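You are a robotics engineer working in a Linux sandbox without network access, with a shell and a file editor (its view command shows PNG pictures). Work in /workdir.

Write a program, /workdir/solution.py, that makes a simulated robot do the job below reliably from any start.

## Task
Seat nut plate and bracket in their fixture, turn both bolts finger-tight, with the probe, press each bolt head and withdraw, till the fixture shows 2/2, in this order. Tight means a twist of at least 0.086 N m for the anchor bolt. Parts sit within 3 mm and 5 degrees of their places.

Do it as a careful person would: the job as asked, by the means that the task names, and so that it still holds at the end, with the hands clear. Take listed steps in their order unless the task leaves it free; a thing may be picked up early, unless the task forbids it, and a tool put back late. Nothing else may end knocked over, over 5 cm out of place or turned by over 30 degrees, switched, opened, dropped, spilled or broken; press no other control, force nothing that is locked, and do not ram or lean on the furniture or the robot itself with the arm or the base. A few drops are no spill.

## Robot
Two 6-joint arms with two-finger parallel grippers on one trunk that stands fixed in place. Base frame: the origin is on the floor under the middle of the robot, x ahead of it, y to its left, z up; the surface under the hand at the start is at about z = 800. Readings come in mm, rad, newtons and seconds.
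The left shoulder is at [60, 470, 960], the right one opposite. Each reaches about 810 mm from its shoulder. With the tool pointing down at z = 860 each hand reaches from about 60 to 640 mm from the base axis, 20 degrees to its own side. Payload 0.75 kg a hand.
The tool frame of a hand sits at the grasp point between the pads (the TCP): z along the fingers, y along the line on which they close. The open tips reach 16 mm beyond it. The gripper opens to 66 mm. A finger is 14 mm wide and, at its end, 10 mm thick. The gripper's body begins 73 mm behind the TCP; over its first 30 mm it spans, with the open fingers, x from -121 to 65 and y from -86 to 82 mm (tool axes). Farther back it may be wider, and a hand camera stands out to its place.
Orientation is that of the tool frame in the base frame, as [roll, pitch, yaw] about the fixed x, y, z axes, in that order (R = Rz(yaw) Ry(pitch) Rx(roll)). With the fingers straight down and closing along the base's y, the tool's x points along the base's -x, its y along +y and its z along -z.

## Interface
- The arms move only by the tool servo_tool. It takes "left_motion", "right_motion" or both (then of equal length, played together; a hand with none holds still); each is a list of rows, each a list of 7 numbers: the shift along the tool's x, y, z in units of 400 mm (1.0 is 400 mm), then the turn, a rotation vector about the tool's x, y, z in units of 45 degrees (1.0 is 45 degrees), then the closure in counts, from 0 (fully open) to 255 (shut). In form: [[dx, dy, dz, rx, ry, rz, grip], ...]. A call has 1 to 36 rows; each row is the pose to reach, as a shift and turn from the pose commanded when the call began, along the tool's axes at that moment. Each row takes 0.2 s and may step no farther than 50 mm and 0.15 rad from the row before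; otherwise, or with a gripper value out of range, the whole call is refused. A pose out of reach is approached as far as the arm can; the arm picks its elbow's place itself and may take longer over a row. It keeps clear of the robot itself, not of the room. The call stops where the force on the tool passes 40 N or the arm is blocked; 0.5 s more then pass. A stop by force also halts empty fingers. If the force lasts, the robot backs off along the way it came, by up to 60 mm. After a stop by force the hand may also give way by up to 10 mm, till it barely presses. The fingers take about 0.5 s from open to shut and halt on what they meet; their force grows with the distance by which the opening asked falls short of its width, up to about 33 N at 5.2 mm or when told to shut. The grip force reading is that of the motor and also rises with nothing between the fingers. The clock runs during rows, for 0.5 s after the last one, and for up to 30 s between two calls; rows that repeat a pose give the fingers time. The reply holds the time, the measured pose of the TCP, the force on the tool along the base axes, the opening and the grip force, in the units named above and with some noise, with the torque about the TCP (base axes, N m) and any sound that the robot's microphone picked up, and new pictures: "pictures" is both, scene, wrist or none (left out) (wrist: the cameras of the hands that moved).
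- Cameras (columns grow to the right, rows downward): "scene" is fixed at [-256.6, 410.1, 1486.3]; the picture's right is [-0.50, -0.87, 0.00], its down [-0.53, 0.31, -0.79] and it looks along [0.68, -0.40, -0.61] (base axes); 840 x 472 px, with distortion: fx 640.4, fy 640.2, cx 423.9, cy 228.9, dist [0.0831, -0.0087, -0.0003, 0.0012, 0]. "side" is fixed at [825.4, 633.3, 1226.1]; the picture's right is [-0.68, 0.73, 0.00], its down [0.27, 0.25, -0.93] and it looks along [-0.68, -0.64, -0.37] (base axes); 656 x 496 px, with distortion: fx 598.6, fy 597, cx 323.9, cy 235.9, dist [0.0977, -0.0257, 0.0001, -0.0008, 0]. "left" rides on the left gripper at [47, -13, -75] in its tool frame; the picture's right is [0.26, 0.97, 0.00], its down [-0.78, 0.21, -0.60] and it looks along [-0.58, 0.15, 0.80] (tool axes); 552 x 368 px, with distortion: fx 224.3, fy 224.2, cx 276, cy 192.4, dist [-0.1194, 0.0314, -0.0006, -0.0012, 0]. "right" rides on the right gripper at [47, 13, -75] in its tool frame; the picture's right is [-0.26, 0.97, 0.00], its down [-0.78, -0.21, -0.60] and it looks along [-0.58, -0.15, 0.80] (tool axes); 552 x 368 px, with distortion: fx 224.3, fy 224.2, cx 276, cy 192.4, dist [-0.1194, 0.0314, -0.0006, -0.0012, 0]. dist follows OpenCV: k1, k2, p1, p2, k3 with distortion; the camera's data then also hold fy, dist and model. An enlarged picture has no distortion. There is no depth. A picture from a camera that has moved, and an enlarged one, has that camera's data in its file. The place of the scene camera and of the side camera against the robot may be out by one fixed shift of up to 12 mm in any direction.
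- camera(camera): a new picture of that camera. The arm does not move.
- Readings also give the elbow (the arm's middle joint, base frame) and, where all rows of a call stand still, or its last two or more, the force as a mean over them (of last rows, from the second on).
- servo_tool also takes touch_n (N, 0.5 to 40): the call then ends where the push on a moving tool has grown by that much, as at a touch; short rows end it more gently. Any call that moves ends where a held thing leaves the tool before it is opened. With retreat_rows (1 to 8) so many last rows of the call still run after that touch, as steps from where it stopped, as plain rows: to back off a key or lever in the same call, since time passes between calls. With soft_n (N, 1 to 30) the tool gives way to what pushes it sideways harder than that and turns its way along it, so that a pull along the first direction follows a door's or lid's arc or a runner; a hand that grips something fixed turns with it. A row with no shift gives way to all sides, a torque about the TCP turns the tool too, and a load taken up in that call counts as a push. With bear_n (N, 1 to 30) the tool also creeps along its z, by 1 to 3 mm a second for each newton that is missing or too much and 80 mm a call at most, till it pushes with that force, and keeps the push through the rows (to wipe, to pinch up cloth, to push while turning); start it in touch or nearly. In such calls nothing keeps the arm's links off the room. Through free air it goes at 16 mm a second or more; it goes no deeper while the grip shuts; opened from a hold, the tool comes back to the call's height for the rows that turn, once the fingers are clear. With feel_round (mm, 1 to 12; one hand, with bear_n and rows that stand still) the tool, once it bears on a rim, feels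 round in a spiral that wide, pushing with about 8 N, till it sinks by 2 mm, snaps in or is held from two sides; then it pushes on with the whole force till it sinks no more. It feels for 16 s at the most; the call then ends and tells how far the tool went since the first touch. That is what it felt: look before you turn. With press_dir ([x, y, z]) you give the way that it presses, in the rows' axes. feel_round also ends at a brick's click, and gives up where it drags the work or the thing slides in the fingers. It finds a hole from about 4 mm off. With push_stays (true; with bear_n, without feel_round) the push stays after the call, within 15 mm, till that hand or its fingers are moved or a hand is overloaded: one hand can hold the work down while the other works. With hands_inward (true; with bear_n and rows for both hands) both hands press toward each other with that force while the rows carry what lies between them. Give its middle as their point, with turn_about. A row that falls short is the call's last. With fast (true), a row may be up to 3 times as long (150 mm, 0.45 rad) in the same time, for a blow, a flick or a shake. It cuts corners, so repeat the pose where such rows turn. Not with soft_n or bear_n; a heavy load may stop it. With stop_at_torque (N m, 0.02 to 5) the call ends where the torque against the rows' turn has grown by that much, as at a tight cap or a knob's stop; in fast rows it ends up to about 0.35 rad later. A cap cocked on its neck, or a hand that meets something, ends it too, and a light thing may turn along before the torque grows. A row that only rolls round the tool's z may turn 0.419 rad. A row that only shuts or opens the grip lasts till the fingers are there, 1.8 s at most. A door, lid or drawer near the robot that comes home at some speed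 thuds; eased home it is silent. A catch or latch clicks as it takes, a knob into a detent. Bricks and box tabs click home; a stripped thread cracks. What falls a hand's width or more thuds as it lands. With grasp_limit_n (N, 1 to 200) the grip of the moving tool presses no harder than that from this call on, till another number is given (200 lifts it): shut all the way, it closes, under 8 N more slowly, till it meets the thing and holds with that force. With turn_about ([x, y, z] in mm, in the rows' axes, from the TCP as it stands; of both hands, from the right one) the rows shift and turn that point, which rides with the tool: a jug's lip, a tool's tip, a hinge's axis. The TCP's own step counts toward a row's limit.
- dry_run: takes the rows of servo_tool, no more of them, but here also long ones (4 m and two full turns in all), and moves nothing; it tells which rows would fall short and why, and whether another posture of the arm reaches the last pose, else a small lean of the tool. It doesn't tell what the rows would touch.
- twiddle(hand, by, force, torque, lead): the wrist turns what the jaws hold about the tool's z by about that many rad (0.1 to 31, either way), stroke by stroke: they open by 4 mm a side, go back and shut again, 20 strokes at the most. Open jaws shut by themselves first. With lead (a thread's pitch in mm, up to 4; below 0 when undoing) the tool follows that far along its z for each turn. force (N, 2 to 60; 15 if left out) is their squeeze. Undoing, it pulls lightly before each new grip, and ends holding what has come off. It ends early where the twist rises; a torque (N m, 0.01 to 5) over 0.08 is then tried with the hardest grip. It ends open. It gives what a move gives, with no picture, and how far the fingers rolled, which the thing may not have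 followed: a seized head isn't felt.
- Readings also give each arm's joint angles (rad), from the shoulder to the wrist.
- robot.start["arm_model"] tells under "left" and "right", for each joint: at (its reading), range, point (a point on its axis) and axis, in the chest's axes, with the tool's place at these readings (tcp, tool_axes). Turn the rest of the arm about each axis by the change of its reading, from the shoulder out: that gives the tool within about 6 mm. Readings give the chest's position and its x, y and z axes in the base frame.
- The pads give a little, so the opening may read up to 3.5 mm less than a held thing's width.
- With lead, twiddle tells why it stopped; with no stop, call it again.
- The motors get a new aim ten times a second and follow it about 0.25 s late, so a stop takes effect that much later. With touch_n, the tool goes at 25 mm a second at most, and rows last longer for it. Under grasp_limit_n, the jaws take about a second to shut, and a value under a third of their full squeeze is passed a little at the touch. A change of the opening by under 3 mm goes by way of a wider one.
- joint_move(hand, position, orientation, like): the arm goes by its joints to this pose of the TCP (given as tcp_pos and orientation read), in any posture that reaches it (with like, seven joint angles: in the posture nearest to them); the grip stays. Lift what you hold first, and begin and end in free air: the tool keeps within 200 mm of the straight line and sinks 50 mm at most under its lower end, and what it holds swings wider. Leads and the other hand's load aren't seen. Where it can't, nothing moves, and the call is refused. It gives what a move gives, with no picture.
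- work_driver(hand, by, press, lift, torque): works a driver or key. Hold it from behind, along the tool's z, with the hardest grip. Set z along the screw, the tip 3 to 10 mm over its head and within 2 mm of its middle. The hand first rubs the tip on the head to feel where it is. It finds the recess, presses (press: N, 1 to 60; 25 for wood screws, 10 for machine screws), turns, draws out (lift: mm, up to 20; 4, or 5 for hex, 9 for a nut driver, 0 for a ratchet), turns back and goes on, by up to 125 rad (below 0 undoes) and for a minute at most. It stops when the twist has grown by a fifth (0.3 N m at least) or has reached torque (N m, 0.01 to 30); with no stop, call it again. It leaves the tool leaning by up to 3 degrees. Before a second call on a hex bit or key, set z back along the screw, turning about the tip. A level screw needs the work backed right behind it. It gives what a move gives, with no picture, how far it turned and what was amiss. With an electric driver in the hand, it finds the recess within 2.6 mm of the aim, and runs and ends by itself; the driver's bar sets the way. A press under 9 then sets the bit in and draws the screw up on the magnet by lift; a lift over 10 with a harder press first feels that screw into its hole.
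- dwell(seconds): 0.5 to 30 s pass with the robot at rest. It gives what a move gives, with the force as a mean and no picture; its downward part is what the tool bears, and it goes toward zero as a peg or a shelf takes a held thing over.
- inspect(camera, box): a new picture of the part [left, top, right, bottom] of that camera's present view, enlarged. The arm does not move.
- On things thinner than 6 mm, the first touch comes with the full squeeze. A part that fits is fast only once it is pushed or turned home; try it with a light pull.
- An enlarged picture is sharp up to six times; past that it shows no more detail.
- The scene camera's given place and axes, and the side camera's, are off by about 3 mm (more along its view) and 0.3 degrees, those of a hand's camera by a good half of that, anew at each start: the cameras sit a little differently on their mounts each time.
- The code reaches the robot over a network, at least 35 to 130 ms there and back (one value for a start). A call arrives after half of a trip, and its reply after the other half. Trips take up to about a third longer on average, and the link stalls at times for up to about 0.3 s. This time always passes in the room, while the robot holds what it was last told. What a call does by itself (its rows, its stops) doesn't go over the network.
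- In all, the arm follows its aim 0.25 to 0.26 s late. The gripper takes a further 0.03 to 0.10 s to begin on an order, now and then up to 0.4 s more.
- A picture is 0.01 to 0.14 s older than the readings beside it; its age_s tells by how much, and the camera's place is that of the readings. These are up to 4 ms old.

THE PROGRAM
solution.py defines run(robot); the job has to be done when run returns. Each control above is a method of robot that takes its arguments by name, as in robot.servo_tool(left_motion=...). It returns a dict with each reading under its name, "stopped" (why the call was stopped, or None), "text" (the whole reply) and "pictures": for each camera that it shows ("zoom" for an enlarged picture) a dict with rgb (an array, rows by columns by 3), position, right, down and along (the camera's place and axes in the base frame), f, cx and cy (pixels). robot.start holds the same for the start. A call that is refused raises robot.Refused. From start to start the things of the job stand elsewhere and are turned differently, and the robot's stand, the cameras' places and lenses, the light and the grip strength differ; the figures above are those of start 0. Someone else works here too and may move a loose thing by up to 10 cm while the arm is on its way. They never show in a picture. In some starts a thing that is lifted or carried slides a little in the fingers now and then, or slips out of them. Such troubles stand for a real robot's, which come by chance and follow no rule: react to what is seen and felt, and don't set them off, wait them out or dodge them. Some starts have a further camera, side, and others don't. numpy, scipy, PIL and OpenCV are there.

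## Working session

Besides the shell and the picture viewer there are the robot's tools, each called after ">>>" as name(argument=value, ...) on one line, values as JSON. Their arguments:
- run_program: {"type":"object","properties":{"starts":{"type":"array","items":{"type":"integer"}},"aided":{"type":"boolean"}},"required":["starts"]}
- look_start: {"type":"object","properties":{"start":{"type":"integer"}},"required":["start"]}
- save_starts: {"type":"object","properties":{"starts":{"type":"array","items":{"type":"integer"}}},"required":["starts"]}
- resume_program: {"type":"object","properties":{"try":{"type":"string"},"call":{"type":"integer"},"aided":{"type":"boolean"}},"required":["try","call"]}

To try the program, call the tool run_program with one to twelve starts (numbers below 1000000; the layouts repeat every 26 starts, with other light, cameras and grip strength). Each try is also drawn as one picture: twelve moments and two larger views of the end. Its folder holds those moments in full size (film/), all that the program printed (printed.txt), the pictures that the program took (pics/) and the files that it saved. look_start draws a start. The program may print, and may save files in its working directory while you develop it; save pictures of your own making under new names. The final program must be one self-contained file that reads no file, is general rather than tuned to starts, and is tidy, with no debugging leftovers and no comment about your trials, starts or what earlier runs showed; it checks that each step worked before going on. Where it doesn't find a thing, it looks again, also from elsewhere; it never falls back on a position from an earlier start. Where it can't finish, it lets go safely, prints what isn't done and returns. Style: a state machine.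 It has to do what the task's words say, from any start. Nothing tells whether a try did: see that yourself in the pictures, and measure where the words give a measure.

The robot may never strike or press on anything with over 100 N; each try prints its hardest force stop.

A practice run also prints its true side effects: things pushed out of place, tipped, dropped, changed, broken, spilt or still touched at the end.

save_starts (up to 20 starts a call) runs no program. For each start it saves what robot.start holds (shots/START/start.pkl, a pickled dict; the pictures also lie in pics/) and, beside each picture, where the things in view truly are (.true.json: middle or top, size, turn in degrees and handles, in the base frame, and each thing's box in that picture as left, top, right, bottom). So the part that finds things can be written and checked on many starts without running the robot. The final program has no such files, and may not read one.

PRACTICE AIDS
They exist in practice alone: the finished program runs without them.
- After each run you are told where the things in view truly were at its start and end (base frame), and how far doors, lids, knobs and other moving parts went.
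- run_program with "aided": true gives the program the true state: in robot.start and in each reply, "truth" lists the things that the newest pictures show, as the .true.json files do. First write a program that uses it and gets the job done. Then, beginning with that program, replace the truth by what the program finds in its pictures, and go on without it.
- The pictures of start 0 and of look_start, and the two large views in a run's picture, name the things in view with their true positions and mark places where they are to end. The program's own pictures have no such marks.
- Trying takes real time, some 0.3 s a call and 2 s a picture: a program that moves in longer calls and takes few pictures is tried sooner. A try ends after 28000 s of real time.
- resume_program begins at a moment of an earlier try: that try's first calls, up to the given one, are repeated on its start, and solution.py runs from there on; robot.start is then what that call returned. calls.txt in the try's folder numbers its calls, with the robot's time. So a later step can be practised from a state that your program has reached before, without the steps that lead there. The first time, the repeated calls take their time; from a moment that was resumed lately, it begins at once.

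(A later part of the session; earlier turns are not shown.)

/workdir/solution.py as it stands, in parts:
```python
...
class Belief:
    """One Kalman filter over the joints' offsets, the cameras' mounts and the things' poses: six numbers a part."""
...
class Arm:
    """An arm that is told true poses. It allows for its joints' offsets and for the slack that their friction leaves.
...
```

View /workdir/g176.png

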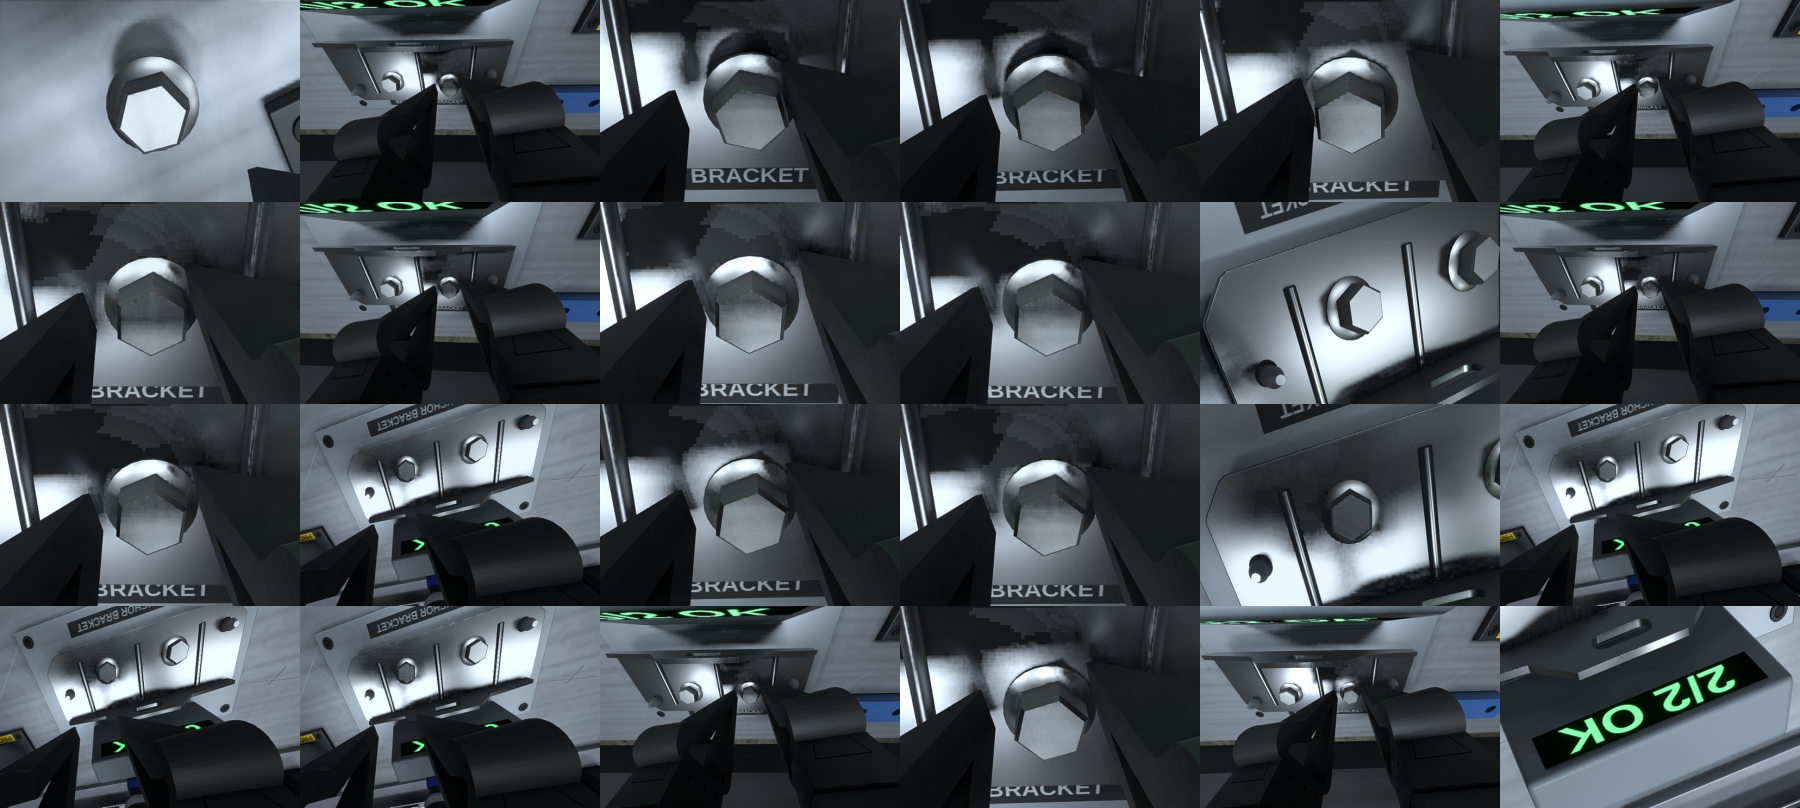

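```bash
cd /workdir && cat src/g_arm.py; sed -n 640,692p runs/047_start176/calls.txt | awk '{printf "%s %s %s | ", $1,$2,$4} END{print ""}'
```

```text
# ---------------------------------------------------------------- moving a soft arm precisely

class Setback(Exception):
    """A step did not work out; the state that it belongs to may be tried again."""


class Stopped(Setback):
    """The robot ended a motion by itself."""


class Arm:
    """An arm that is told true poses. It allows for its joints' offsets and for the slack that their friction leaves.

    `aim` is what the motors were last told. `edges` tells, for each joint, by how much its aim must lead it before
    it moves down or up. `caution` is extra room for its ways, which grows each time that it is stopped on one.
    """
    OPEN = 66.0
    SCATTER = np.array([1.2, 2.0, 2.0, 2.0, 2.2, 2.2]) / 1000
    MOST_BIAS = np.array([15, 45, 35, 15, 20, 15]) / 1000
    DEFT = np.array([0.25, 0.02, 1, 1, 1, 0])      # how readily each joint is used for fine moves
    SUBSETS = np.array(list(itertools.product((False, True), repeat=6)))[1:]

    def __init__(self, robot, side, belief):
        self.robot, self.side, self.belief = robot, side, belief
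        self.linkage = Linkage(robot.start, side)
        self.offsets, self.closure, self.held, self.caution = np.zeros(6), 0.0, None, 0.0
        self.q = self.fused(self.read_joints(robot.start), self.read_pose(robot.start))
        self.gap, self.force = robot.start[side + '_finger_gap'], np.zeros(3)
        self.aim, self.edges, self.heading = None, np.zeros((2, 6)), None
        self.forget_aim()
        belief.reset(self, np.diag((np.array([1.0, 1.0, 1.0, 2.5, 2.5, 3.0]) * DEG) ** 2))

    def forget_aim(self):
        sag = self.edges.mean(axis=0) * (0, 0.8, 0.8, 0, 0, 0)
        self.aim, self.edges, self.heading = self.q, sag + np.outer((-1, 1), self.slack(self.q)), np.zeros(6)

    def start_afresh(self):
        """Tells the motors outright to stay where they are, so that their aim is known again."""
        aim = self.linkage.eased(self.q + self.edges.mean(axis=0) * (0, 1, 1, 0, 0, 0))
        pose = self.linkage.tool(aim)
        self.note(self.robot.joint_move(hand=self.side, position=pose[:3, 3].tolist(),
                                        orientation=Rotation.from_matrix(pose[:3, :3]).as_euler('xyz').tolist(),
                                        like=np.insert(aim * self.linkage.senses, 2, 0).tolist()))
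        self.forget_aim()
        self.aim = aim

    def slack(self, q):
        """Half the play of each joint; that of the shoulder grows with the arm's reach."""
        reach = length(self.linkage.frames(q)[4][:2, 3] - self.linkage.shoulder[:2])
        return np.array([1.8, 2 + 0.04 * reach, 6.5, 2.6, 3.2, 2.4]) / 1000

    def read_pose(self, reply):
        axes = Rotation.from_euler('xyz', reply[self.side + '_orientation']).as_matrix()
        return frame(reply[self.side + '_tcp_pos'], *axes.T)

    def read_joints(self, reply):
        return np.delete(reply[self.side + '_joint angles'], 2) * self.linkage.senses

    def fused(self, rough, pose, roughness=0.0008):
        """The joint angles that agree best with rough ones and with a reading of the tool's pose."""
        weights = np.repeat([1 / 0.08, 1 / 0.0008], 3)
        effect = self.linkage.jacobian(rough) * weights[:, None]
        miss = twist_between(self.linkage.tool(rough), pose) * weights
        return rough + np.linalg.solve(effect.T @ effect + np.eye(6) / roughness ** 2, effect.T @ miss)

    def note(self, reply):
        q = self.fused(self.read_joints(reply), self.read_pose(reply))
        travel = np.minimum(np.abs(q - self.q), 0.5)
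        self.belief.loosen(self, np.diag((travel + 0.2 * travel.max()) * (np.array([1, 1.5, 2, 4, 4, 3]) / 1000) ** 2))
        self.q, self.gap, self.force = q, reply[self.side + '_finger_gap'], np.array(reply[self.side + '_force'])
        return reply

    def correct(self, change):
        self.offsets = self.offsets + change

    @property
    def joints(self):
        return self.q + self.offsets

    @property
    def pose(self):
        return self.linkage.tool(self.joints)

    @property
    def jacobian(self):
        return self.linkage.jacobian(self.joints)

    def send(self, aims, **options):
        """Tells the motors these joint angles in turn, with more rows between those that lie too far apart."""
        steps = []
        for last, aim in zip([self.aim, *aims], aims):
            twist = twist_between(self.linkage.tool(last), self.linkage.tool(aim))
            most = 0.4 if (aim[:5] == last[:5]).all() else 0.135
            steps += list(np.linspace(last, aim, int(max(length(twist[:3]) / 46, length(twist[3:]) / most)) + 2)[1:])
        for first in range(0, len(steps), 36):
            back, piece = inverse(self.linkage.tool(self.aim)), steps[first:first + 36]
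            rows = [np.r_[twist_between(np.eye(4), back @ self.linkage.tool(aim)) / np.repeat([400, np.pi / 4], 3),
                          self.closure].tolist() for aim in piece]
            reply = self.note(self.robot.servo_tool(**{self.side + '_motion': rows}, **options))
            self.aim = piece[-1]
            if reply['stopped']:
                self.forget_aim()
                raise Stopped(f'the {self.side} arm {reply["stopped"]}')
            if 'out of reach' in reply['text']:
                self.forget_aim()
                raise Setback(f'the {self.side} arm fell short')

    def play(self, path, touching=False):
        """Runs through true joint angles, a row each, aiming past them by the slack.

        What a joint then still lacks is put down to its friction and load, unless the hand may be touching something.
        """
        for first in range(0, len(path), 24):
            piece = np.array(path[first:first + 24]) - self.offsets
            lead, slack, run, aims = self.aim - self.q, self.slack(self.q), np.zeros(6), []
            for q, step in zip(piece, np.diff(piece, axis=0, prepend=[self.q])):
                edges = self.edges + np.outer((-1, 1), self.slack(q) - slack)
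                lead = lead + np.minimum(np.abs(step) / 0.0008, 1) * (np.where(step > 0, edges[1], edges[0]) - lead)
                run = np.where(run * step < 0, 0, run) + step
                aims.append(q + lead)
            self.send(aims + aims[-1:])
            self.edges, moved = edges, np.abs(run) > 0.0008
            self.heading = np.where(moved, np.sign(run), self.heading)
            if not touching:
                self.learn_edges((piece[-1] - self.q) * moved, run)

    def learn_edges(self, lack, run):
        """Shifts the edge that each joint ran toward; after a long run the other edge follows it."""
        ahead, joints = (run > 0).astype(int), np.arange(6)
        gain = np.interp(np.abs(lack), (0.003, 0.012), (0.35, 0.8))
        edge = self.edges[ahead, joints] + np.clip(lack, -0.02, 0.02) * gain
        usual, share = 2 * self.slack(self.q), np.minimum(np.abs(run) / 0.04, 1)
        sign = 2 * ahead - 1
        width = np.clip(sign * (edge - self.edges[1 - ahead, joints]), 0.6 * usual, 1.4 * usual)
        self.edges[ahead, joints], self.edges[1 - ahead, joints] = edge, edge - sign * (width + share * (usual - width))
        bias = self.edges.mean(axis=0)
        self.edges += np.clip(bias, -self.MOST_BIAS, self.MOST_BIAS) - bias

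    def paced(self, corners, pace):
        """Joint angles along straight runs between corners, at up to `pace` mm a row, easing in and out."""
        dense = np.vstack([np.linspace(a, b, 12, endpoint=False) for a, b in zip(corners, corners[1:])] + [corners[-1]])
        poses = [self.linkage.tool(q) for q in dense]
        twists = np.array([twist_between(a, b) for a, b in zip(poses, poses[1:])])
        cost = np.maximum(np.linalg.norm(twists[:, :3], axis=1), 330 * np.linalg.norm(twists[:, 3:], axis=1))
        way = np.r_[0, np.cumsum(cost + 1e-6)]
        steps = np.ones(int(way[-1] / pace) + 2)
        steps[[0, -1]] = 0.5
        marks = np.cumsum(steps) / steps.sum() * way[-1]
        return np.column_stack([np.interp(marks, way, column) for column in dense.T])

    def follow(self, corners, pace, touching=False):
        self.play(self.paced([self.joints, *corners], pace), touching)
        if not touching and length(self.miss(self.linkage.tool(corners[-1]), (0, 0, 0))[:3]) > 20:
            raise Setback(f'the {self.side} arm is held up')

    def glide(self, target, pace=12.0, touching=False):
        """Goes the straight way to a pose."""
        start = self.pose
        twist = twist_between(start, target)
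        shares = np.linspace(0, 1, int(length(twist[:3]) / 15) + 2)[1:]
        corners = np.array([self.linkage.eased(self.linkage.solve(nudged(start, share * twist))) for share in shares])
        corners[:, 5] = np.unwrap(np.r_[self.joints[5], corners[:, 5]])[1:]
        self.follow(corners, pace, touching)

    def miss(self, target, point):
        """The twist from the hand to its target, about a point of the hand."""
        pose = self.pose
        return np.r_[carry(target, point) - carry(pose, point), twist_between(pose, target)[3:]]

    def settle(self, target, point=(0, 0, 10), across=0.6, upward=1.0, degrees=1.0):
        """Closes in on a pose, each time moving just those joints whose scatter is worth it; what is left is nudged."""
        weights, edges = 1 / np.r_[across, across, upward, np.broadcast_to(degrees, 3) * DEG], self.edges.copy()
        for _ in range(5):
            miss = self.miss(target, point) * weights
            if np.abs(miss).max() < 1:
                return
            if (self.jacobian @ (self.edges - edges).mean(axis=0))[2] < -5 and miss[2] * upward < -2:
                self.edges = edges
                raise Setback(f'the {self.side} hand rests on something')
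            effect = lever(self.pose[:3, :3] @ point) @ self.jacobian * weights[:, None]
            slack, best = self.slack(self.q), (np.inf, None)
            for subset in self.SUBSETS:
                part, step = effect[:, subset], np.zeros(6)
                step[subset] = np.linalg.solve(part.T @ part + 300 * np.eye(subset.sum()), part.T @ miss)
                scatter = np.hypot(self.SCATTER, 0.25 * slack * (step * self.heading < 0)) * subset
                cost = ((miss - effect @ step) ** 2).sum() + 0.5 * ((effect * scatter) ** 2).sum()
                best = min(best, (cost, step), key=lambda pair: pair[0])
            self.play([self.joints + best[1] * min(1, 0.03 / max(np.abs(best[1]).max(), 1e-9))])
        for _ in range(4):
            if np.abs(self.miss(target, point) * weights)[:3].max() > 1.3:
                self.nudge(target, point)

    def nudge(self, target, point, touching=False):
        """Brings a point of the hand a little way to its target, sparing the shoulder, which has the most play."""
        effect, miss = (lever(self.pose[:3, :3] @ point) @ self.jacobian)[:3] * self.DEFT, self.miss(target, point)[:3]
        step = np.linalg.solve(effect @ effect.T + 100 * np.eye(3), miss) @ effect * self.DEFT
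        self.play(np.linspace(self.joints, self.joints + step, int(length(miss) / 1.5) + 2)[1:], touching)

    def circle(self, point, radius):
        """Swings a point of the hand round its aim, with a little roll; from the wrist, to keep the push the same."""
        ease = np.array([0.25, 0.02, 0.05, 1, 1, 0])
        effect = (lever(self.pose[:3, :3] @ point) @ self.jacobian)[:3] * ease
        angles = np.linspace(0, 3 * np.pi, 26)
        radii = radius * np.clip(np.minimum(angles, angles[::-1]) / 1.8, 0, 1)
        ways = np.column_stack([radii * np.cos(angles), radii * np.sin(angles), 0 * angles])
        steps = np.linalg.solve(effect @ effect.T + np.diag([0, 0, 30]), ways.T).T @ effect * ease
        steps[:, 5] = radii / 200 * np.sin(2.5 * angles)
        self.send(list(self.aim + steps[1:]) + [self.aim])

    def roll(self, angle, step=0.39, **options):
        """Turns the last joint alone to this true angle."""
        aim = np.r_[self.aim[:5], angle - self.offsets[5]]
        rows = np.linspace(self.aim, aim, int(abs(aim[5] - self.aim[5]) / step) + 2)[1:]
        self.send([*rows, aim, aim], **options)

    def wait(self, seconds):
        self.note(self.robot.dwell(seconds=seconds))

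    def set_gap(self, gap, force=200):
        self.closure = float(np.clip(255 * (1 - gap / self.OPEN), 0, 255))
        self.send([self.aim] * 2, grasp_limit_n=force)
640 1452.5 inspect | 641 1452.9 inspect | 642 1454.3 servo_tool | 643 1455.3 servo_tool | 644 1456.3 servo_tool | 645 1457.5 servo_tool | 646 1463.2 servo_tool | 647 1464.4 servo_tool | 648 1467.0 servo_tool | 649 1468.0 servo_tool | 650 1469.1 servo_tool | 651 1475.3 servo_tool | 652 1476.5 servo_tool | 653 1479.0 servo_tool | 654 1480.2 servo_tool | 655 1486.2 servo_tool | 656 1487.3 servo_tool | 657 1489.9 servo_tool | 658 1490.0 inspect | 659 1490.6 inspect | 660 1491.9 servo_tool | 661 1492.9 servo_tool | 662 1494.5 servo_tool | 663 1499.5 servo_tool | 664 1500.6 servo_tool | 665 1503.2 servo_tool | 666 1504.2 servo_tool | 667 1505.5 servo_tool | 668 1511.3 servo_tool | 669 1512.3 servo_tool | 670 1514.9 servo_tool | 671 1516.0 servo_tool | 672 1518.6 servo_tool | 673 1519.8 servo_tool | 674 1521.3 servo_tool | 675 1521.4 inspect | 676 1522.1 inspect | 677 1523.3 servo_tool | 678 1524.3 servo_tool | 679 1525.3 servo_tool | 680 1526.3 servo_tool | 681 1527.4 servo_tool | 682 1533.0 servo_tool | 683 1534.2 servo_tool | 684 1535.3 servo_tool | 685 1536.3 servo_tool | 686 1538.5 servo_tool | 687 1539.4 joint_move | 688 1542.0 servo_tool | 689 1542.1 inspect | 690 1542.8 inspect | 691 1546.2 servo_tool | 692 1546.2 inspect | 
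```

```bash
cd /workdir && python grid.py g176b.png 2 800 runs/047_start176/pics/540_zoom.png runs/047_start176/pics/723_zoom.png; grep -n "def turning" -A32 src/j_planner.py; grep -h "^STOP" runs/04[4-6]*/log.txt | sed 's/[0-9.]\+/N/g' | sort | uniq -c | sort -rn | head; grep -h "^STOP" runs/046*/log.txt | head -8; grep -l "does not get tight" runs/*/log.txt
```

```text
328:    def turning(self, bolt):
329-        """How to turn a standing bolt: the cost, the arm, the tool's attitude, and the free ends of its roll."""
330-        obstacles, tips = self.bench.obstacles([bolt]), carry(bolt.pose, (0, 0, HEAD_GRIP))
331-        rolls, best = np.linspace(-2.6, 2.6, 27), (np.inf, None, None, None)
332-        for arm, lean in itertools.product(self.arms, np.arange(0, 8, 1.5) * DEG):
333-            attitude = turn(unit(np.cross(Z, arm.linkage.shoulder - tips)) * lean) @ DOWN
334-            tool = shift(tips) @ attitude @ shift(0, 0, -TIPS)
335-            spare = arm.linkage.spare_reach(tool)
336-            cost = (max(50 - spare, 0) / 15) ** 2 + (lean / (3 * DEG)) ** 2
337-            if spare < 8 or cost >= best[0]:
338-                continue
339-            q = arm.linkage.solve(shift(0, 0, TABLE + BOLT_HOME - bolt.pose[2, 3]) @ tool)
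340-            free = [self.room(arm, np.r_[q[:5], roll], TURNING_GAP, obstacles, enough=1) > -2 for roll in rolls]
341-            groups = itertools.groupby(range(len(rolls)), free.__getitem__)
342-            runs = [rolls[list(run)] for is_free, run in groups if is_free]
343-            run = max(runs, key=len, default=[0])
344-            cost += 12 / max(run[-1] - run[0], 1e-3)
345-            if len(run) > 5 and cost < best[0]:
346-                best = cost, arm, attitude, (run[0], run[-1])
347-        return best
348-
349-    def route(self, arm, target):
350-        """Joint angles along a way to a pose: straight, as low as has room, drawn toward the shoulder if need be."""
351-        linkage, obstacles = arm.linkage, self.bench.obstacles()
352-        margin = (24.0 if arm.held in (None, self.bench.probe) else 11.0) + arm.caution       # parts are carried low
353-        first, last = arm.joints, linkage.solve(target, spare=3)
354-        ends = linkage.tool(first), linkage.tool(last)
355-
356-        def room(q):
357-            return self.room(arm, q, arm.gap, obstacles, arm.held, margin)
358-
359-        def raised(index, height, pull):
360-            pose = linkage.tool(first + shares[index] * (last - first))
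     45 STOP the left arm stopped in row N (left hand): the torque grew by the amount asked; the commanded pose is now the measured one
     18 STOP the right arm stopped in row N (right hand): the torque grew by the amount asked; the commanded pose is now the measured one
      1 STOP the left arm stopped in row N (left hand): the held thing left the tool; the commanded pose is now the measured one
STOP the left arm stopped in row 11 (left hand): the torque grew by the amount asked; the commanded pose is now the measured one
STOP the left arm stopped in row 3 (left hand): the torque grew by the amount asked; the commanded pose is now the measured one
STOP the left arm stopped in row 11 (left hand): the torque grew by the amount asked; the commanded pose is now the measured one
STOP the left arm stopped in row 2 (left hand): the torque grew by the amount asked; the commanded pose is now the measured one
STOP the left arm stopped in row 9 (left hand): the torque grew by the amount asked; the commanded pose is now the measured one
STOP the left arm stopped in row 4 (left hand): the torque grew by the amount asked; the commanded pose is now the measured one
STOP the right arm stopped in row 12 (right hand): the torque grew by the amount asked; the commanded pose is now the measured one
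STOP the right arm stopped in row 2 (right hand): the torque grew by the amount asked; the commanded pose is now the measured one
runs/042_start59/log.txt
runs/042_start78/log.txt
```

View /workdir/g176b.png

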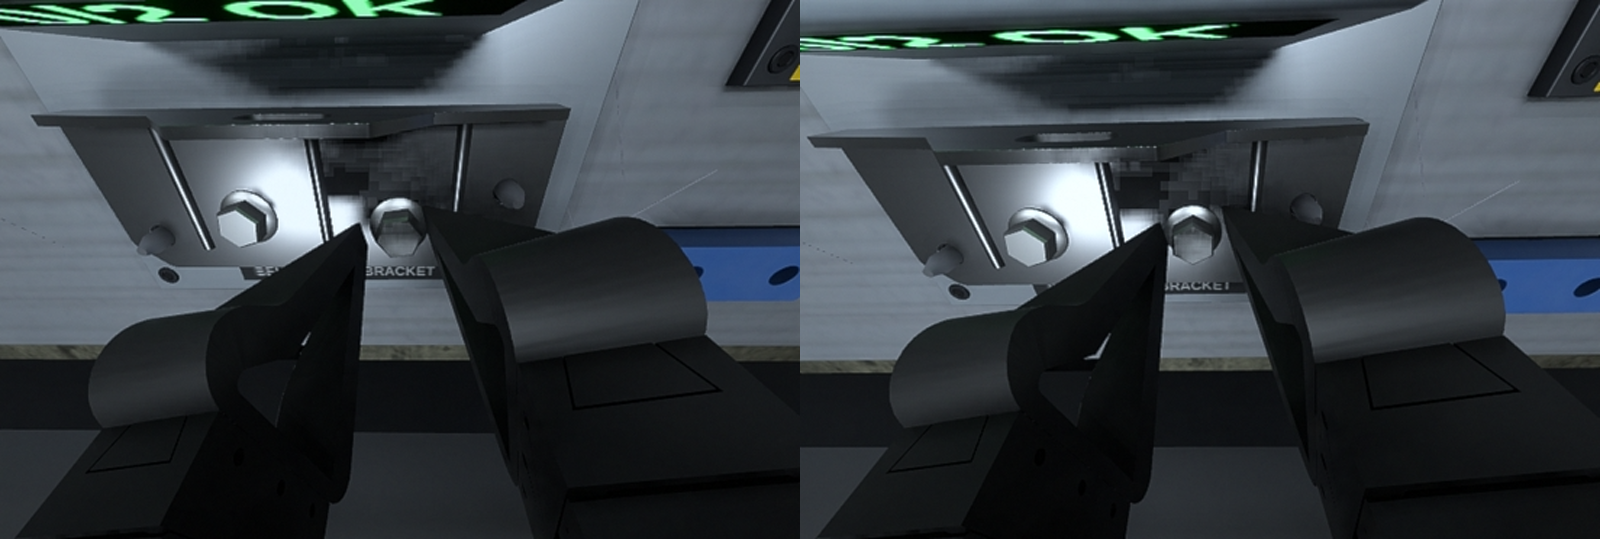

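```bash
cd /workdir && grep -n -B3 -A3 "does not get tight" runs/042_start59/log.txt | cut -c1-170 | head -30; grep -n -B3 -A3 "does not get tight" runs/042_start78/log.txt | cut -c1-170| head -20
cat > exp176.py <<'EOF'


def run(robot):
    arm = Arm(robot, 'right', Belief())
    s = robot.start
    print('start', arm.q, arm.gap, s['right_moment'], s['right_tcp_pos'])
    def go(rz, grip, n=1, **kw):
        rows = [[0, 0, 0, 0, 0, rz * (k + 1) / n / (np.pi / 4), grip] for k in range(n)]
        r = robot.servo_tool(right_motion=rows + rows[-1:] * 2, **kw)
        return r
    def show(tag, r):
        print(tag, 'q6 %.3f gap %.2f grip %.1f Mz %.3f F' % (r['right_joint angles'][6], r['right_finger_gap'], r['right_grasp_force'], r['right_moment'][2]), r['right_force'], r['right_tcp_pos'], (r['stopped'] or '')[:70])
    OPEN = 255 * (1 - 23 / 66)
    q0 = s['right_joint angles'][6]
    sense = arm.linkage.senses[5]
    def back(r):
        d = (q0 - r['right_joint angles'][6]) * sense
        return go(d, OPEN, int(abs(d) / 0.39) + 1)
    for k in range(4):
        r = go(0.1, OPEN); show('open', r)
    r = back(r); show('back', r)
    r = go(0, 255, grasp_limit_n=200); show('shut', r)
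    for k in range(24):
        r = go(0.07, 255); show('step', r)
    r = go(0, OPEN); r = back(r)
    for tq in (0.16, 0.13, 0.10):
        for rep in range(3):
            r = go(0, 255)
            r = go(3.0, 255, 15, stop_at_torque=tq); show('tq %.2f' % tq, r)
            r = go(0, OPEN); r = back(r)
        r = go(3.0, OPEN, 15, stop_at_torque=tq); show('empty tq %.2f' % tq, r)
        r = back(r)
EOF
cat solution_047.py exp176.py > solution.py
```

```text
590-    679 gap asked 0.0 got 13.7
591-    681 gap asked 23.0 got 22.7
592-stroke 12 5.19 [339.26 -33.77 814.  ] ([339.0, -29.0, 827.0], -150.0, 1)
593:SETBACK the first bolt does not get tight
594-STATE tighten_bolt 681 98 min
595-    682 gap asked 21.2 got 21.1
596-    683 gap asked 26.7 got 26.8
474-    527 gap asked 0.0 got 13.6
475-    529 gap asked 23.0 got 22.8
476-stroke 12 5.19 [331.48 170.84 814.  ] ([340.0, 169.0, 827.0], -78.0, 1)
477:SETBACK the second bolt does not get tight
478-STATE tighten_bolt 529 82 min
479-    530 gap asked 26.8 got 26.7
480-    533 gap asked 66.0 got 66.1
--
558-    626 gap asked 0.0 got 14.0
559-    628 gap asked 23.0 got 22.8
560-stroke 12 5.18 [331.21 170.63 814.  ] ([339.0, 169.0, 827.0], -16.0, 1)
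561:SETBACK the second bolt does not get tight
562-STATE tighten_bolt 628 91 min
563-    629 gap asked 26.8 got 26.9
564-    632 gap asked 66.0 got 66.1
--
642-    728 gap asked 0.0 got 13.8
643-    730 gap asked 23.0 got 22.7
644-stroke 12 5.19 [330.54 170.52 814.  ] ([340.0, 169.0, 827.0], 44.0, 1)
645:SETBACK the second bolt does not get tight
```

>>> resume_program(try="047_start176", call=680, aided=true)

```text
start 176: the program ran to its end; ended at 1609 s after 74 calls; force stops 1, the hardest at 55 N; side effects: none; picture: runs/048_start176/film.png
truly, at the start (base frame, mm): nut plate middle [330.0, 68.0, 807.0], turned 84.0 degrees; anchor bracket middle [421.0, 86.0, 819.0], turned 108.0 degrees; anchor bolt middle [364.0, -429.0, 813.0], turned -13.0 degrees; anchor bolt middle [264.0, -73.0, 813.0], turned 1.0 degrees; probe middle [479.0, -186.0, 890.0], turned 109.0 degrees; bracket fixture middle [357.0, -160.0, 844.0], turned -90.0 degrees; bolt block middle [305.0, -350.0, 811.0], turned -90.0 degrees; left nest clamp middle [605.0, 81.0, 882.0], turned to 0.0 degrees (shut 0.0, open 100.0); alignment pin middle [545.0, 150.0, 827.0], turned -70.0 degrees; alignment pin middle [545.0, 185.0, 827.0], turned -90.0 degrees; right nest clamp middle [605.0, -401.0, 882.0], turned to 0.0 degrees (shut 0.0, open 100.0); flange bolt middle [545.0, 265.0, 826.0], turned -44.0 degrees; right bench drawer middle [390.0, -200.0, 677.0], slid to 0.0 (shut 0.0, open 330.0); seat pan middle [629.0, -160.0, 843.0], turned -90.0 degrees; flange bolt middle [580.0, 265.0, 826.0], turned 25.0 degrees; flange bolt middle [545.0, 310.0, 826.0], turned -67.0 degrees
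truly, at the end (base frame, mm): nut plate middle [339.0, -160.0, 819.0], turned 90.0 degrees; anchor bracket middle [347.0, -159.0, 845.0], turned -90.0 degrees; anchor bolt middle [371.0, -401.0, 811.0], turned 5.0 degrees; anchor bolt middle [339.0, -130.0, 828.0], turned -56.0 degrees; probe middle [443.0, -113.0, 817.0], turned -178.0 degrees; bracket fixture middle [357.0, -160.0, 844.0], turned -90.0 degrees; bolt block middle [305.0, -350.0, 811.0], turned -90.0 degrees; right bench drawer middle [390.0, -200.0, 677.0], slid to 0.0 (shut 0.0, open 330.0); right nest clamp middle [605.0, -401.0, 882.0], turned to 0.0 degrees (shut 0.0, open 100.0); seat pan middle [630.0, -160.0, 843.0], turned -90.0 degrees; shop rag middle [373.0, -592.0, 801.0]; flange bolt middle [545.0, 355.0, 826.0], turned -90.0 degrees; test bolt middle [600.0, 475.0, 856.0], turned to 0.0 degrees (shut 0.0, open 790.0); flange bolt middle [545.0, 310.0, 826.0], turned -67.0 degrees; flange bolt middle [580.0, 355.0, 826.0], turned -21.0 degrees; left nest clamp middle [605.0, 81.0, 882.0], turned to 0.0 degrees (shut 0.0, open 100.0)
truly, parts that move: left nest clamp turns from 0 (shut) to 100 (open) degrees: 0 at the start, 0 to 0 on the way, 0 at the end; right nest clamp turns from 0 (shut) to 100 (open) degrees: 0 at the start, 0 to 0 on the way, 0 at the end; right bench drawer slides from 0 (shut) to 330 (open) mm: 0 at the start, 0 to 0 on the way, 0 at the end; test bolt turns from 0 (shut) to 790 (open) degrees: 0 at the start, 0 to 0 on the way, 0 at the end
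.090 F [0.3, -1.0, -4.0] [344.3, -191.2, 859.8] 
step q6 2.576 gap 0.00 grip 16.5 Mz 0.100 F [4.5, 5.0, -3.3] [344.0, -191.0, 859.9] 
step q6 2.649 gap 0.00 grip 16.3 Mz -0.030 F [4.3, 3.7, -2.6] [344.5, -191.3, 860.1] 
step q6 2.719 gap 0.00 grip 16.6 Mz 0.110 F [0.0, -0.4, -4.4] [344.4, -191.1, 860.2] 
step q6 2.780 gap 0.00 grip 16.7 Mz 0.120 F [2.6, 4.2, -2.0] [344.3, -191.0, 860.4] 
step q6 2.861 gap 0.00 grip 16.9 Mz -0.070 F [5.6, 5.0, -0.9] [344.6, -191.2, 860.5] 
step q6 2.925 gap 0.00 grip 16.7 Mz 0.070 F [2.8, 3.9, -2.2] [344.4, -191.1, 860.5] 
step q6 2.991 gap 0.00 grip 16.6 Mz 0.060 F [2.1, 2.2, -1.6] [344.4, -191.1, 860.6] 
step q6 3.058 gap 0.00 grip 16.3 Mz 0.110 F [1.7, 2.3, -2.2] [344.5, -191.2, 860.7] 
step q6 3.058 gap 0.00 grip 16.7 Mz 0.100 F [1.0, 1.7, -1.8] [344.6, -191.2, 860.8] 
step q6 3.058 gap 0.00 grip 17.0 Mz 0.040 F [2.4, 3.5, -1.8] [344.8, -191.9, 860.6] 
step q6 3.058 gap 0.00 grip 16.3 Mz 0.020 F [1.0, 1.7, -1.6] [346.1, -193.2, 860.7] 
step q6 3.058 gap 0.00 grip 16.8 Mz 0.120 F [-2.0, -2.1, -3.6] [346.5, -193.5, 860.8] 
step q6 3.058 gap 0.00 grip 16.3 Mz 0.020 F [0.9, 1.3, -2.1] [348.2, -195.3, 860.7] 
step q6 3.058 gap 0.00 grip 16.5 Mz 0.060 F [-2.4, -0.7, -4.0] [348.6, -195.7, 860.7] 
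step q6 3.058 gap 0.00 grip 16.4 Mz 0.090 F [-1.9, -1.0, -4.7] [349.5, -196.9, 860.9] 
step q6 3.061 gap 0.00 grip 16.0 Mz 0.050 F [-0.2, 0.3, -2.6] [350.2, -197.7, 860.9] 
tq 0.16 q6 3.054 gap 0.00 grip 16.8 Mz 0.120 F [-5.1, -3.9, -3.4] [351.9, -198.5, 861.9] 
tq 0.16 q6 3.051 gap 0.00 grip 16.6 Mz 0.100 F [0.6, 1.3, -2.1] [354.7, -199.6, 863.0] 
tq 0.16 q6 3.056 gap 0.00 grip 16.4 Mz 0.090 F [6.5, 8.2, -0.1] [356.1, -200.4, 863.1] 
empty tq 0.16 q6 3.056 gap 23.00 grip 0.0 Mz 0.080 F [-3.5, -1.6, -2.3] [356.8, -202.3, 863.1] 
tq 0.13 q6 3.053 gap 0.00 grip 16.2 Mz 0.080 F [-0.1, 1.6, -0.5] [358.9, -203.5, 863.7] 
tq 0.13 q6 3.056 gap 0.20 grip 16.4 Mz 0.090 F [-4.6, -3.2, -2.6] [359.7, -206.0, 864.1] 
tq 0.13 q6 3.054 gap 0.10 grip 16.1 Mz 0.130 F [4.8, 5.0, 1.0] [361.6, -206.1, 864.5] 
empty tq 0.13 q6 3.054 gap 22.70 grip 0.0 Mz 0.110 F [-4.4, -2.3, -1.2] [368.5, -237.6, 863.4] 
tq 0.10 q6 3.054 gap 0.20 grip 16.2 Mz 0.100 F [1.2, 1.6, 0.5] [370.4, -239.1, 863.4] 
tq 0.10 q6 3.058 gap 0.10 grip 16.2 Mz 0.080 F [2.0, 2.6, 1.3] [371.2, -240.7, 863.2] 
tq 0.10 q6 3.054 gap 0.00 grip 16.6 Mz 0.090 F [4.3, 3.9, 1.0] [372.1, -242.2, 863.3] 
empty tq 0.10 q6 3.056 gap 23.10 grip 0.1 Mz 0.030 F [-3.8, -1.2, -1.7] [373.2, -244.2, 863.7]
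```

```bash
cd /workdir && cp solution_047.py solution.py && cmp solution.py runs/047_start176/solution.py && cmp solution.py runs/047_start167/solution.py && echo restored
for s in $(seq 167 178); do d=runs/047_start$s; echo $s calls $(wc -l < $d/calls.txt) first $(ls -ltr --time-style=+%H:%M $d/pics | sed -n 2p | awk '{print $6}') last $(ls -ltr --time-style=+%H:%M $d/pics | tail -1 | awk '{print $6}') dir $(stat -c %y $d/printed.txt | cut -c12-16); done
head -12 runs/048_start176/printed.txt | cut -c1-170
```

```text
restored
167 calls 633 first 00:00 last 00:00 dir 06:53
168 calls 516 first 00:00 last 00:00 dir 06:44
169 calls 729 first 00:00 last 00:00 dir 06:58
170 calls 715 first 00:00 last 00:00 dir 06:57
171 calls 626 first 00:00 last 00:00 dir 06:50
172 calls 792 first 00:00 last 00:00 dir 06:58
173 calls 879 first 00:00 last 00:00 dir 07:00
174 calls 517 first 00:00 last 00:00 dir 06:45
175 calls 579 first 00:00 last 00:00 dir 06:48
176 calls 2019 first 00:00 last 00:00 dir 07:58
177 calls 564 first 00:00 last 00:00 dir 06:47
178 calls 565 first 00:00 last 00:00 dir 06:50
start [ 0.8313071   0.3252979   1.84464909 -0.12036693  0.9930249   1.94902306] 23.0 [0.06, 0.08, 0.0] [342.0, -190.6, 857.4]
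open q6 2.047 gap 23.00 grip 0.1 Mz -0.030 F [3.9, 4.3, -4.1] [342.4, -190.8, 857.6] 
open q6 2.138 gap 23.00 grip 0.0 Mz 0.120 F [1.2, 2.9, -5.6] [343.4, -191.6, 857.7] 
open q6 2.238 gap 23.00 grip 0.0 Mz -0.040 F [4.1, 4.5, -3.7] [343.6, -191.7, 857.9] 
open q6 2.342 gap 23.00 grip 0.0 Mz -0.030 F [4.4, 4.6, -3.8] [343.8, -191.8, 858.1] 
back q6 1.953 gap 23.00 grip 0.1 Mz -0.100 F [5.3, 7.0, -2.6] [343.7, -191.2, 858.1] 
shut q6 1.951 gap 0.00 grip 16.7 Mz -0.030 F [6.1, 7.9, -2.8] [343.7, -191.3, 858.2] 
step q6 2.018 gap 0.00 grip 16.9 Mz 0.010 F [1.6, 0.7, -4.8] [344.1, -191.4, 858.5] 
step q6 2.082 gap 0.00 grip 16.4 Mz 0.110 F [-1.0, -1.4, -5.2] [343.6, -191.5, 858.8] 
step q6 2.162 gap 0.00 grip 16.2 Mz -0.020 F [-0.2, 0.4, -4.7] [344.1, -191.7, 859.0] 
step q6 2.227 gap 0.00 grip 16.7 Mz 0.140 F [-0.2, -0.3, -3.5] [344.0, -191.5, 859.2] 
step q6 2.302 gap 0.00 grip 17.2 Mz -0.010 F [1.3, 0.2, -3.3] [344.4, -191.5, 859.5] 
```

```bash
cd /workdir && python - <<'EOF'
rows=[l.split() for l in open('runs/047_start176/calls.txt')]
t=[float(r[1]) for r in rows]; name=[r[3] for r in rows]
d=[0]+[b-a for a,b in zip(t,t[1:])]
out=[]
for i in range(500,1900):
    if name[i]=='joint_move': out.append('\n[%d recover]'%(i+1))
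    elif name[i]=='inspect': out.append('.')
    elif d[i]>1.9: out.append(' %.1f'%d[i])
print(''.join(out))
EOF
```

```text
 3.4 2.5 4.2 2.5 3.8 2.6.. 2.6 2.6 3.8 2.6 3.6 2.6.. 2.6 2.6 3.9 2.6 3.0 2.6.. 3.3 2.6 3.8 2.5 2.6 2.6.. 5.0 2.6 2.8.. 5.0 2.5.. 4.2 2.5 2.9.. 5.1 2.6.. 5.7 2.6 6.2 2.5 6.0 2.6.. 5.0 2.6 5.8 2.6 2.6.. 5.6 2.2
[687 recover] 2.6.. 3.4.. 4.4.. 2.2 6.7 2.1.. 2.2 6.0 2.6.. 5.0 2.6 4.0 2.2.. 5.2 2.7.. 5.2 2.5 5.9 2.6 4.5 2.6.. 5.8 2.5 5.0 2.6 4.6 2.6.. 4.6 2.6 5.6 2.6 2.3.. 5.1 2.6 5.6 2.6 5.5 2.6.. 5.2 2.6 5.2 2.5 2.4.. 5.4 2.5 2.5.. 6.0 2.5.. 5.4 2.6 5.2 2.6 5.2 2.6.. 5.2 2.6 5.2 2.2
[901 recover] 2.6.. 3.1.. 4.4.. 6.8 2.2.. 2.3 5.2 2.5.. 5.2 2.6 2.4.. 5.1 2.6.. 5.6 2.6 6.4 2.6 5.2 2.6.. 5.2 2.6 5.1 2.6 5.3 2.6.. 2.3.. 4.4 2.5 5.1 2.6.. 6.0 2.6 2.7.. 5.2 2.6.. 4.2 2.0 2.1
[1057 recover] 6.5.. 3.2.. 4.3.. 6.5 2.1.. 2.1 5.2 2.6.. 4.6 2.5 5.3 2.6 5.6 2.5.. 5.0 2.6 5.0 2.6 5.2 2.6.. 5.3 2.7 5.2 2.6 5.2 2.6.. 5.4 2.6 4.6 2.6 5.6 2.6.. 5.0 2.6 5.2 2.6 5.4 2.6.. 5.2 2.6 5.2 2.6 5.6 2.6.. 5.0 2.6 2.6.. 4.6 2.6.. 4.6 2.6 4.9 2.6 5.4 2.2
[1260 recover] 2.7.. 3.3.. 4.6.. 2.2 6.6 2.2.. 2.1 5.4 2.6.. 5.8 2.5 2.6.. 5.4 2.5.. 5.0 2.6 2.9.. 4.6 2.5.. 4.1 2.1 4.6 2.2
[1345 recover] 6.7.. 3.4.. 4.5.. 2.1 6.9 2.2.. 2.3 4.8 2.6.. 4.6 2.6 5.2 2.6 5.6 2.5.. 4.0 2.0 5.8 2.2
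[1400 recover] 6.5.. 3.3.. 4.1.. 2.1 6.8 2.2.. 2.2 5.2 2.5.. 4.5 2.6 5.1 2.6 4.8 2.6.. 4.8 2.6 4.8 2.6 5.0 2.6.. 5.0 2.6 5.2 2.6 5.4 2.0 2.2
[1486 recover] 6.7.. 3.4.. 4.3.. 1.9 6.8 2.2.. 2.2 5.1 2.7.. 4.6 2.5 4.6 2.6 4.6 2.6.. 5.6 2.5 5.0 2.6 5.2 2.5.. 4.6 2.6 5.8 2.6 5.2 2.5.. 4.6 2.5 5.0 2.6 5.1 2.6.. 4.7 2.6 5.0 2.6 5.4 2.6.. 5.2 2.5 5.2 2.6 5.0 2.5.. 4.5 2.6 4.8 2.5 2.6.. 5.0 2.6 5.8 2.6 4.0 2.2
[1691 recover] 3.9.. 3.1.. 4.5.. 1.9 6.6 2.2.. 2.3 6.4 2.6.. 5.8 2.5 5.9 2.6 5.0 2.6.. 5.2 2.6 4.1 2.1
[1761 recover] 6.7.. 3.4.. 4.4.. 2.1 6.5 2.2.. 2.3 5.3 2.6.. 5.0 2.6 5.2 2.6 4.6 2.6.. 5.4 2.5 4.6 2.6 5.1 2.6.. 5.6 2.5 5.2 2.6 5.2 2.5.. 5.6 2.5 3.0.. 5.0 2.5.. 5.8 2.5 5.4 2.6 5.6 2.5..
```

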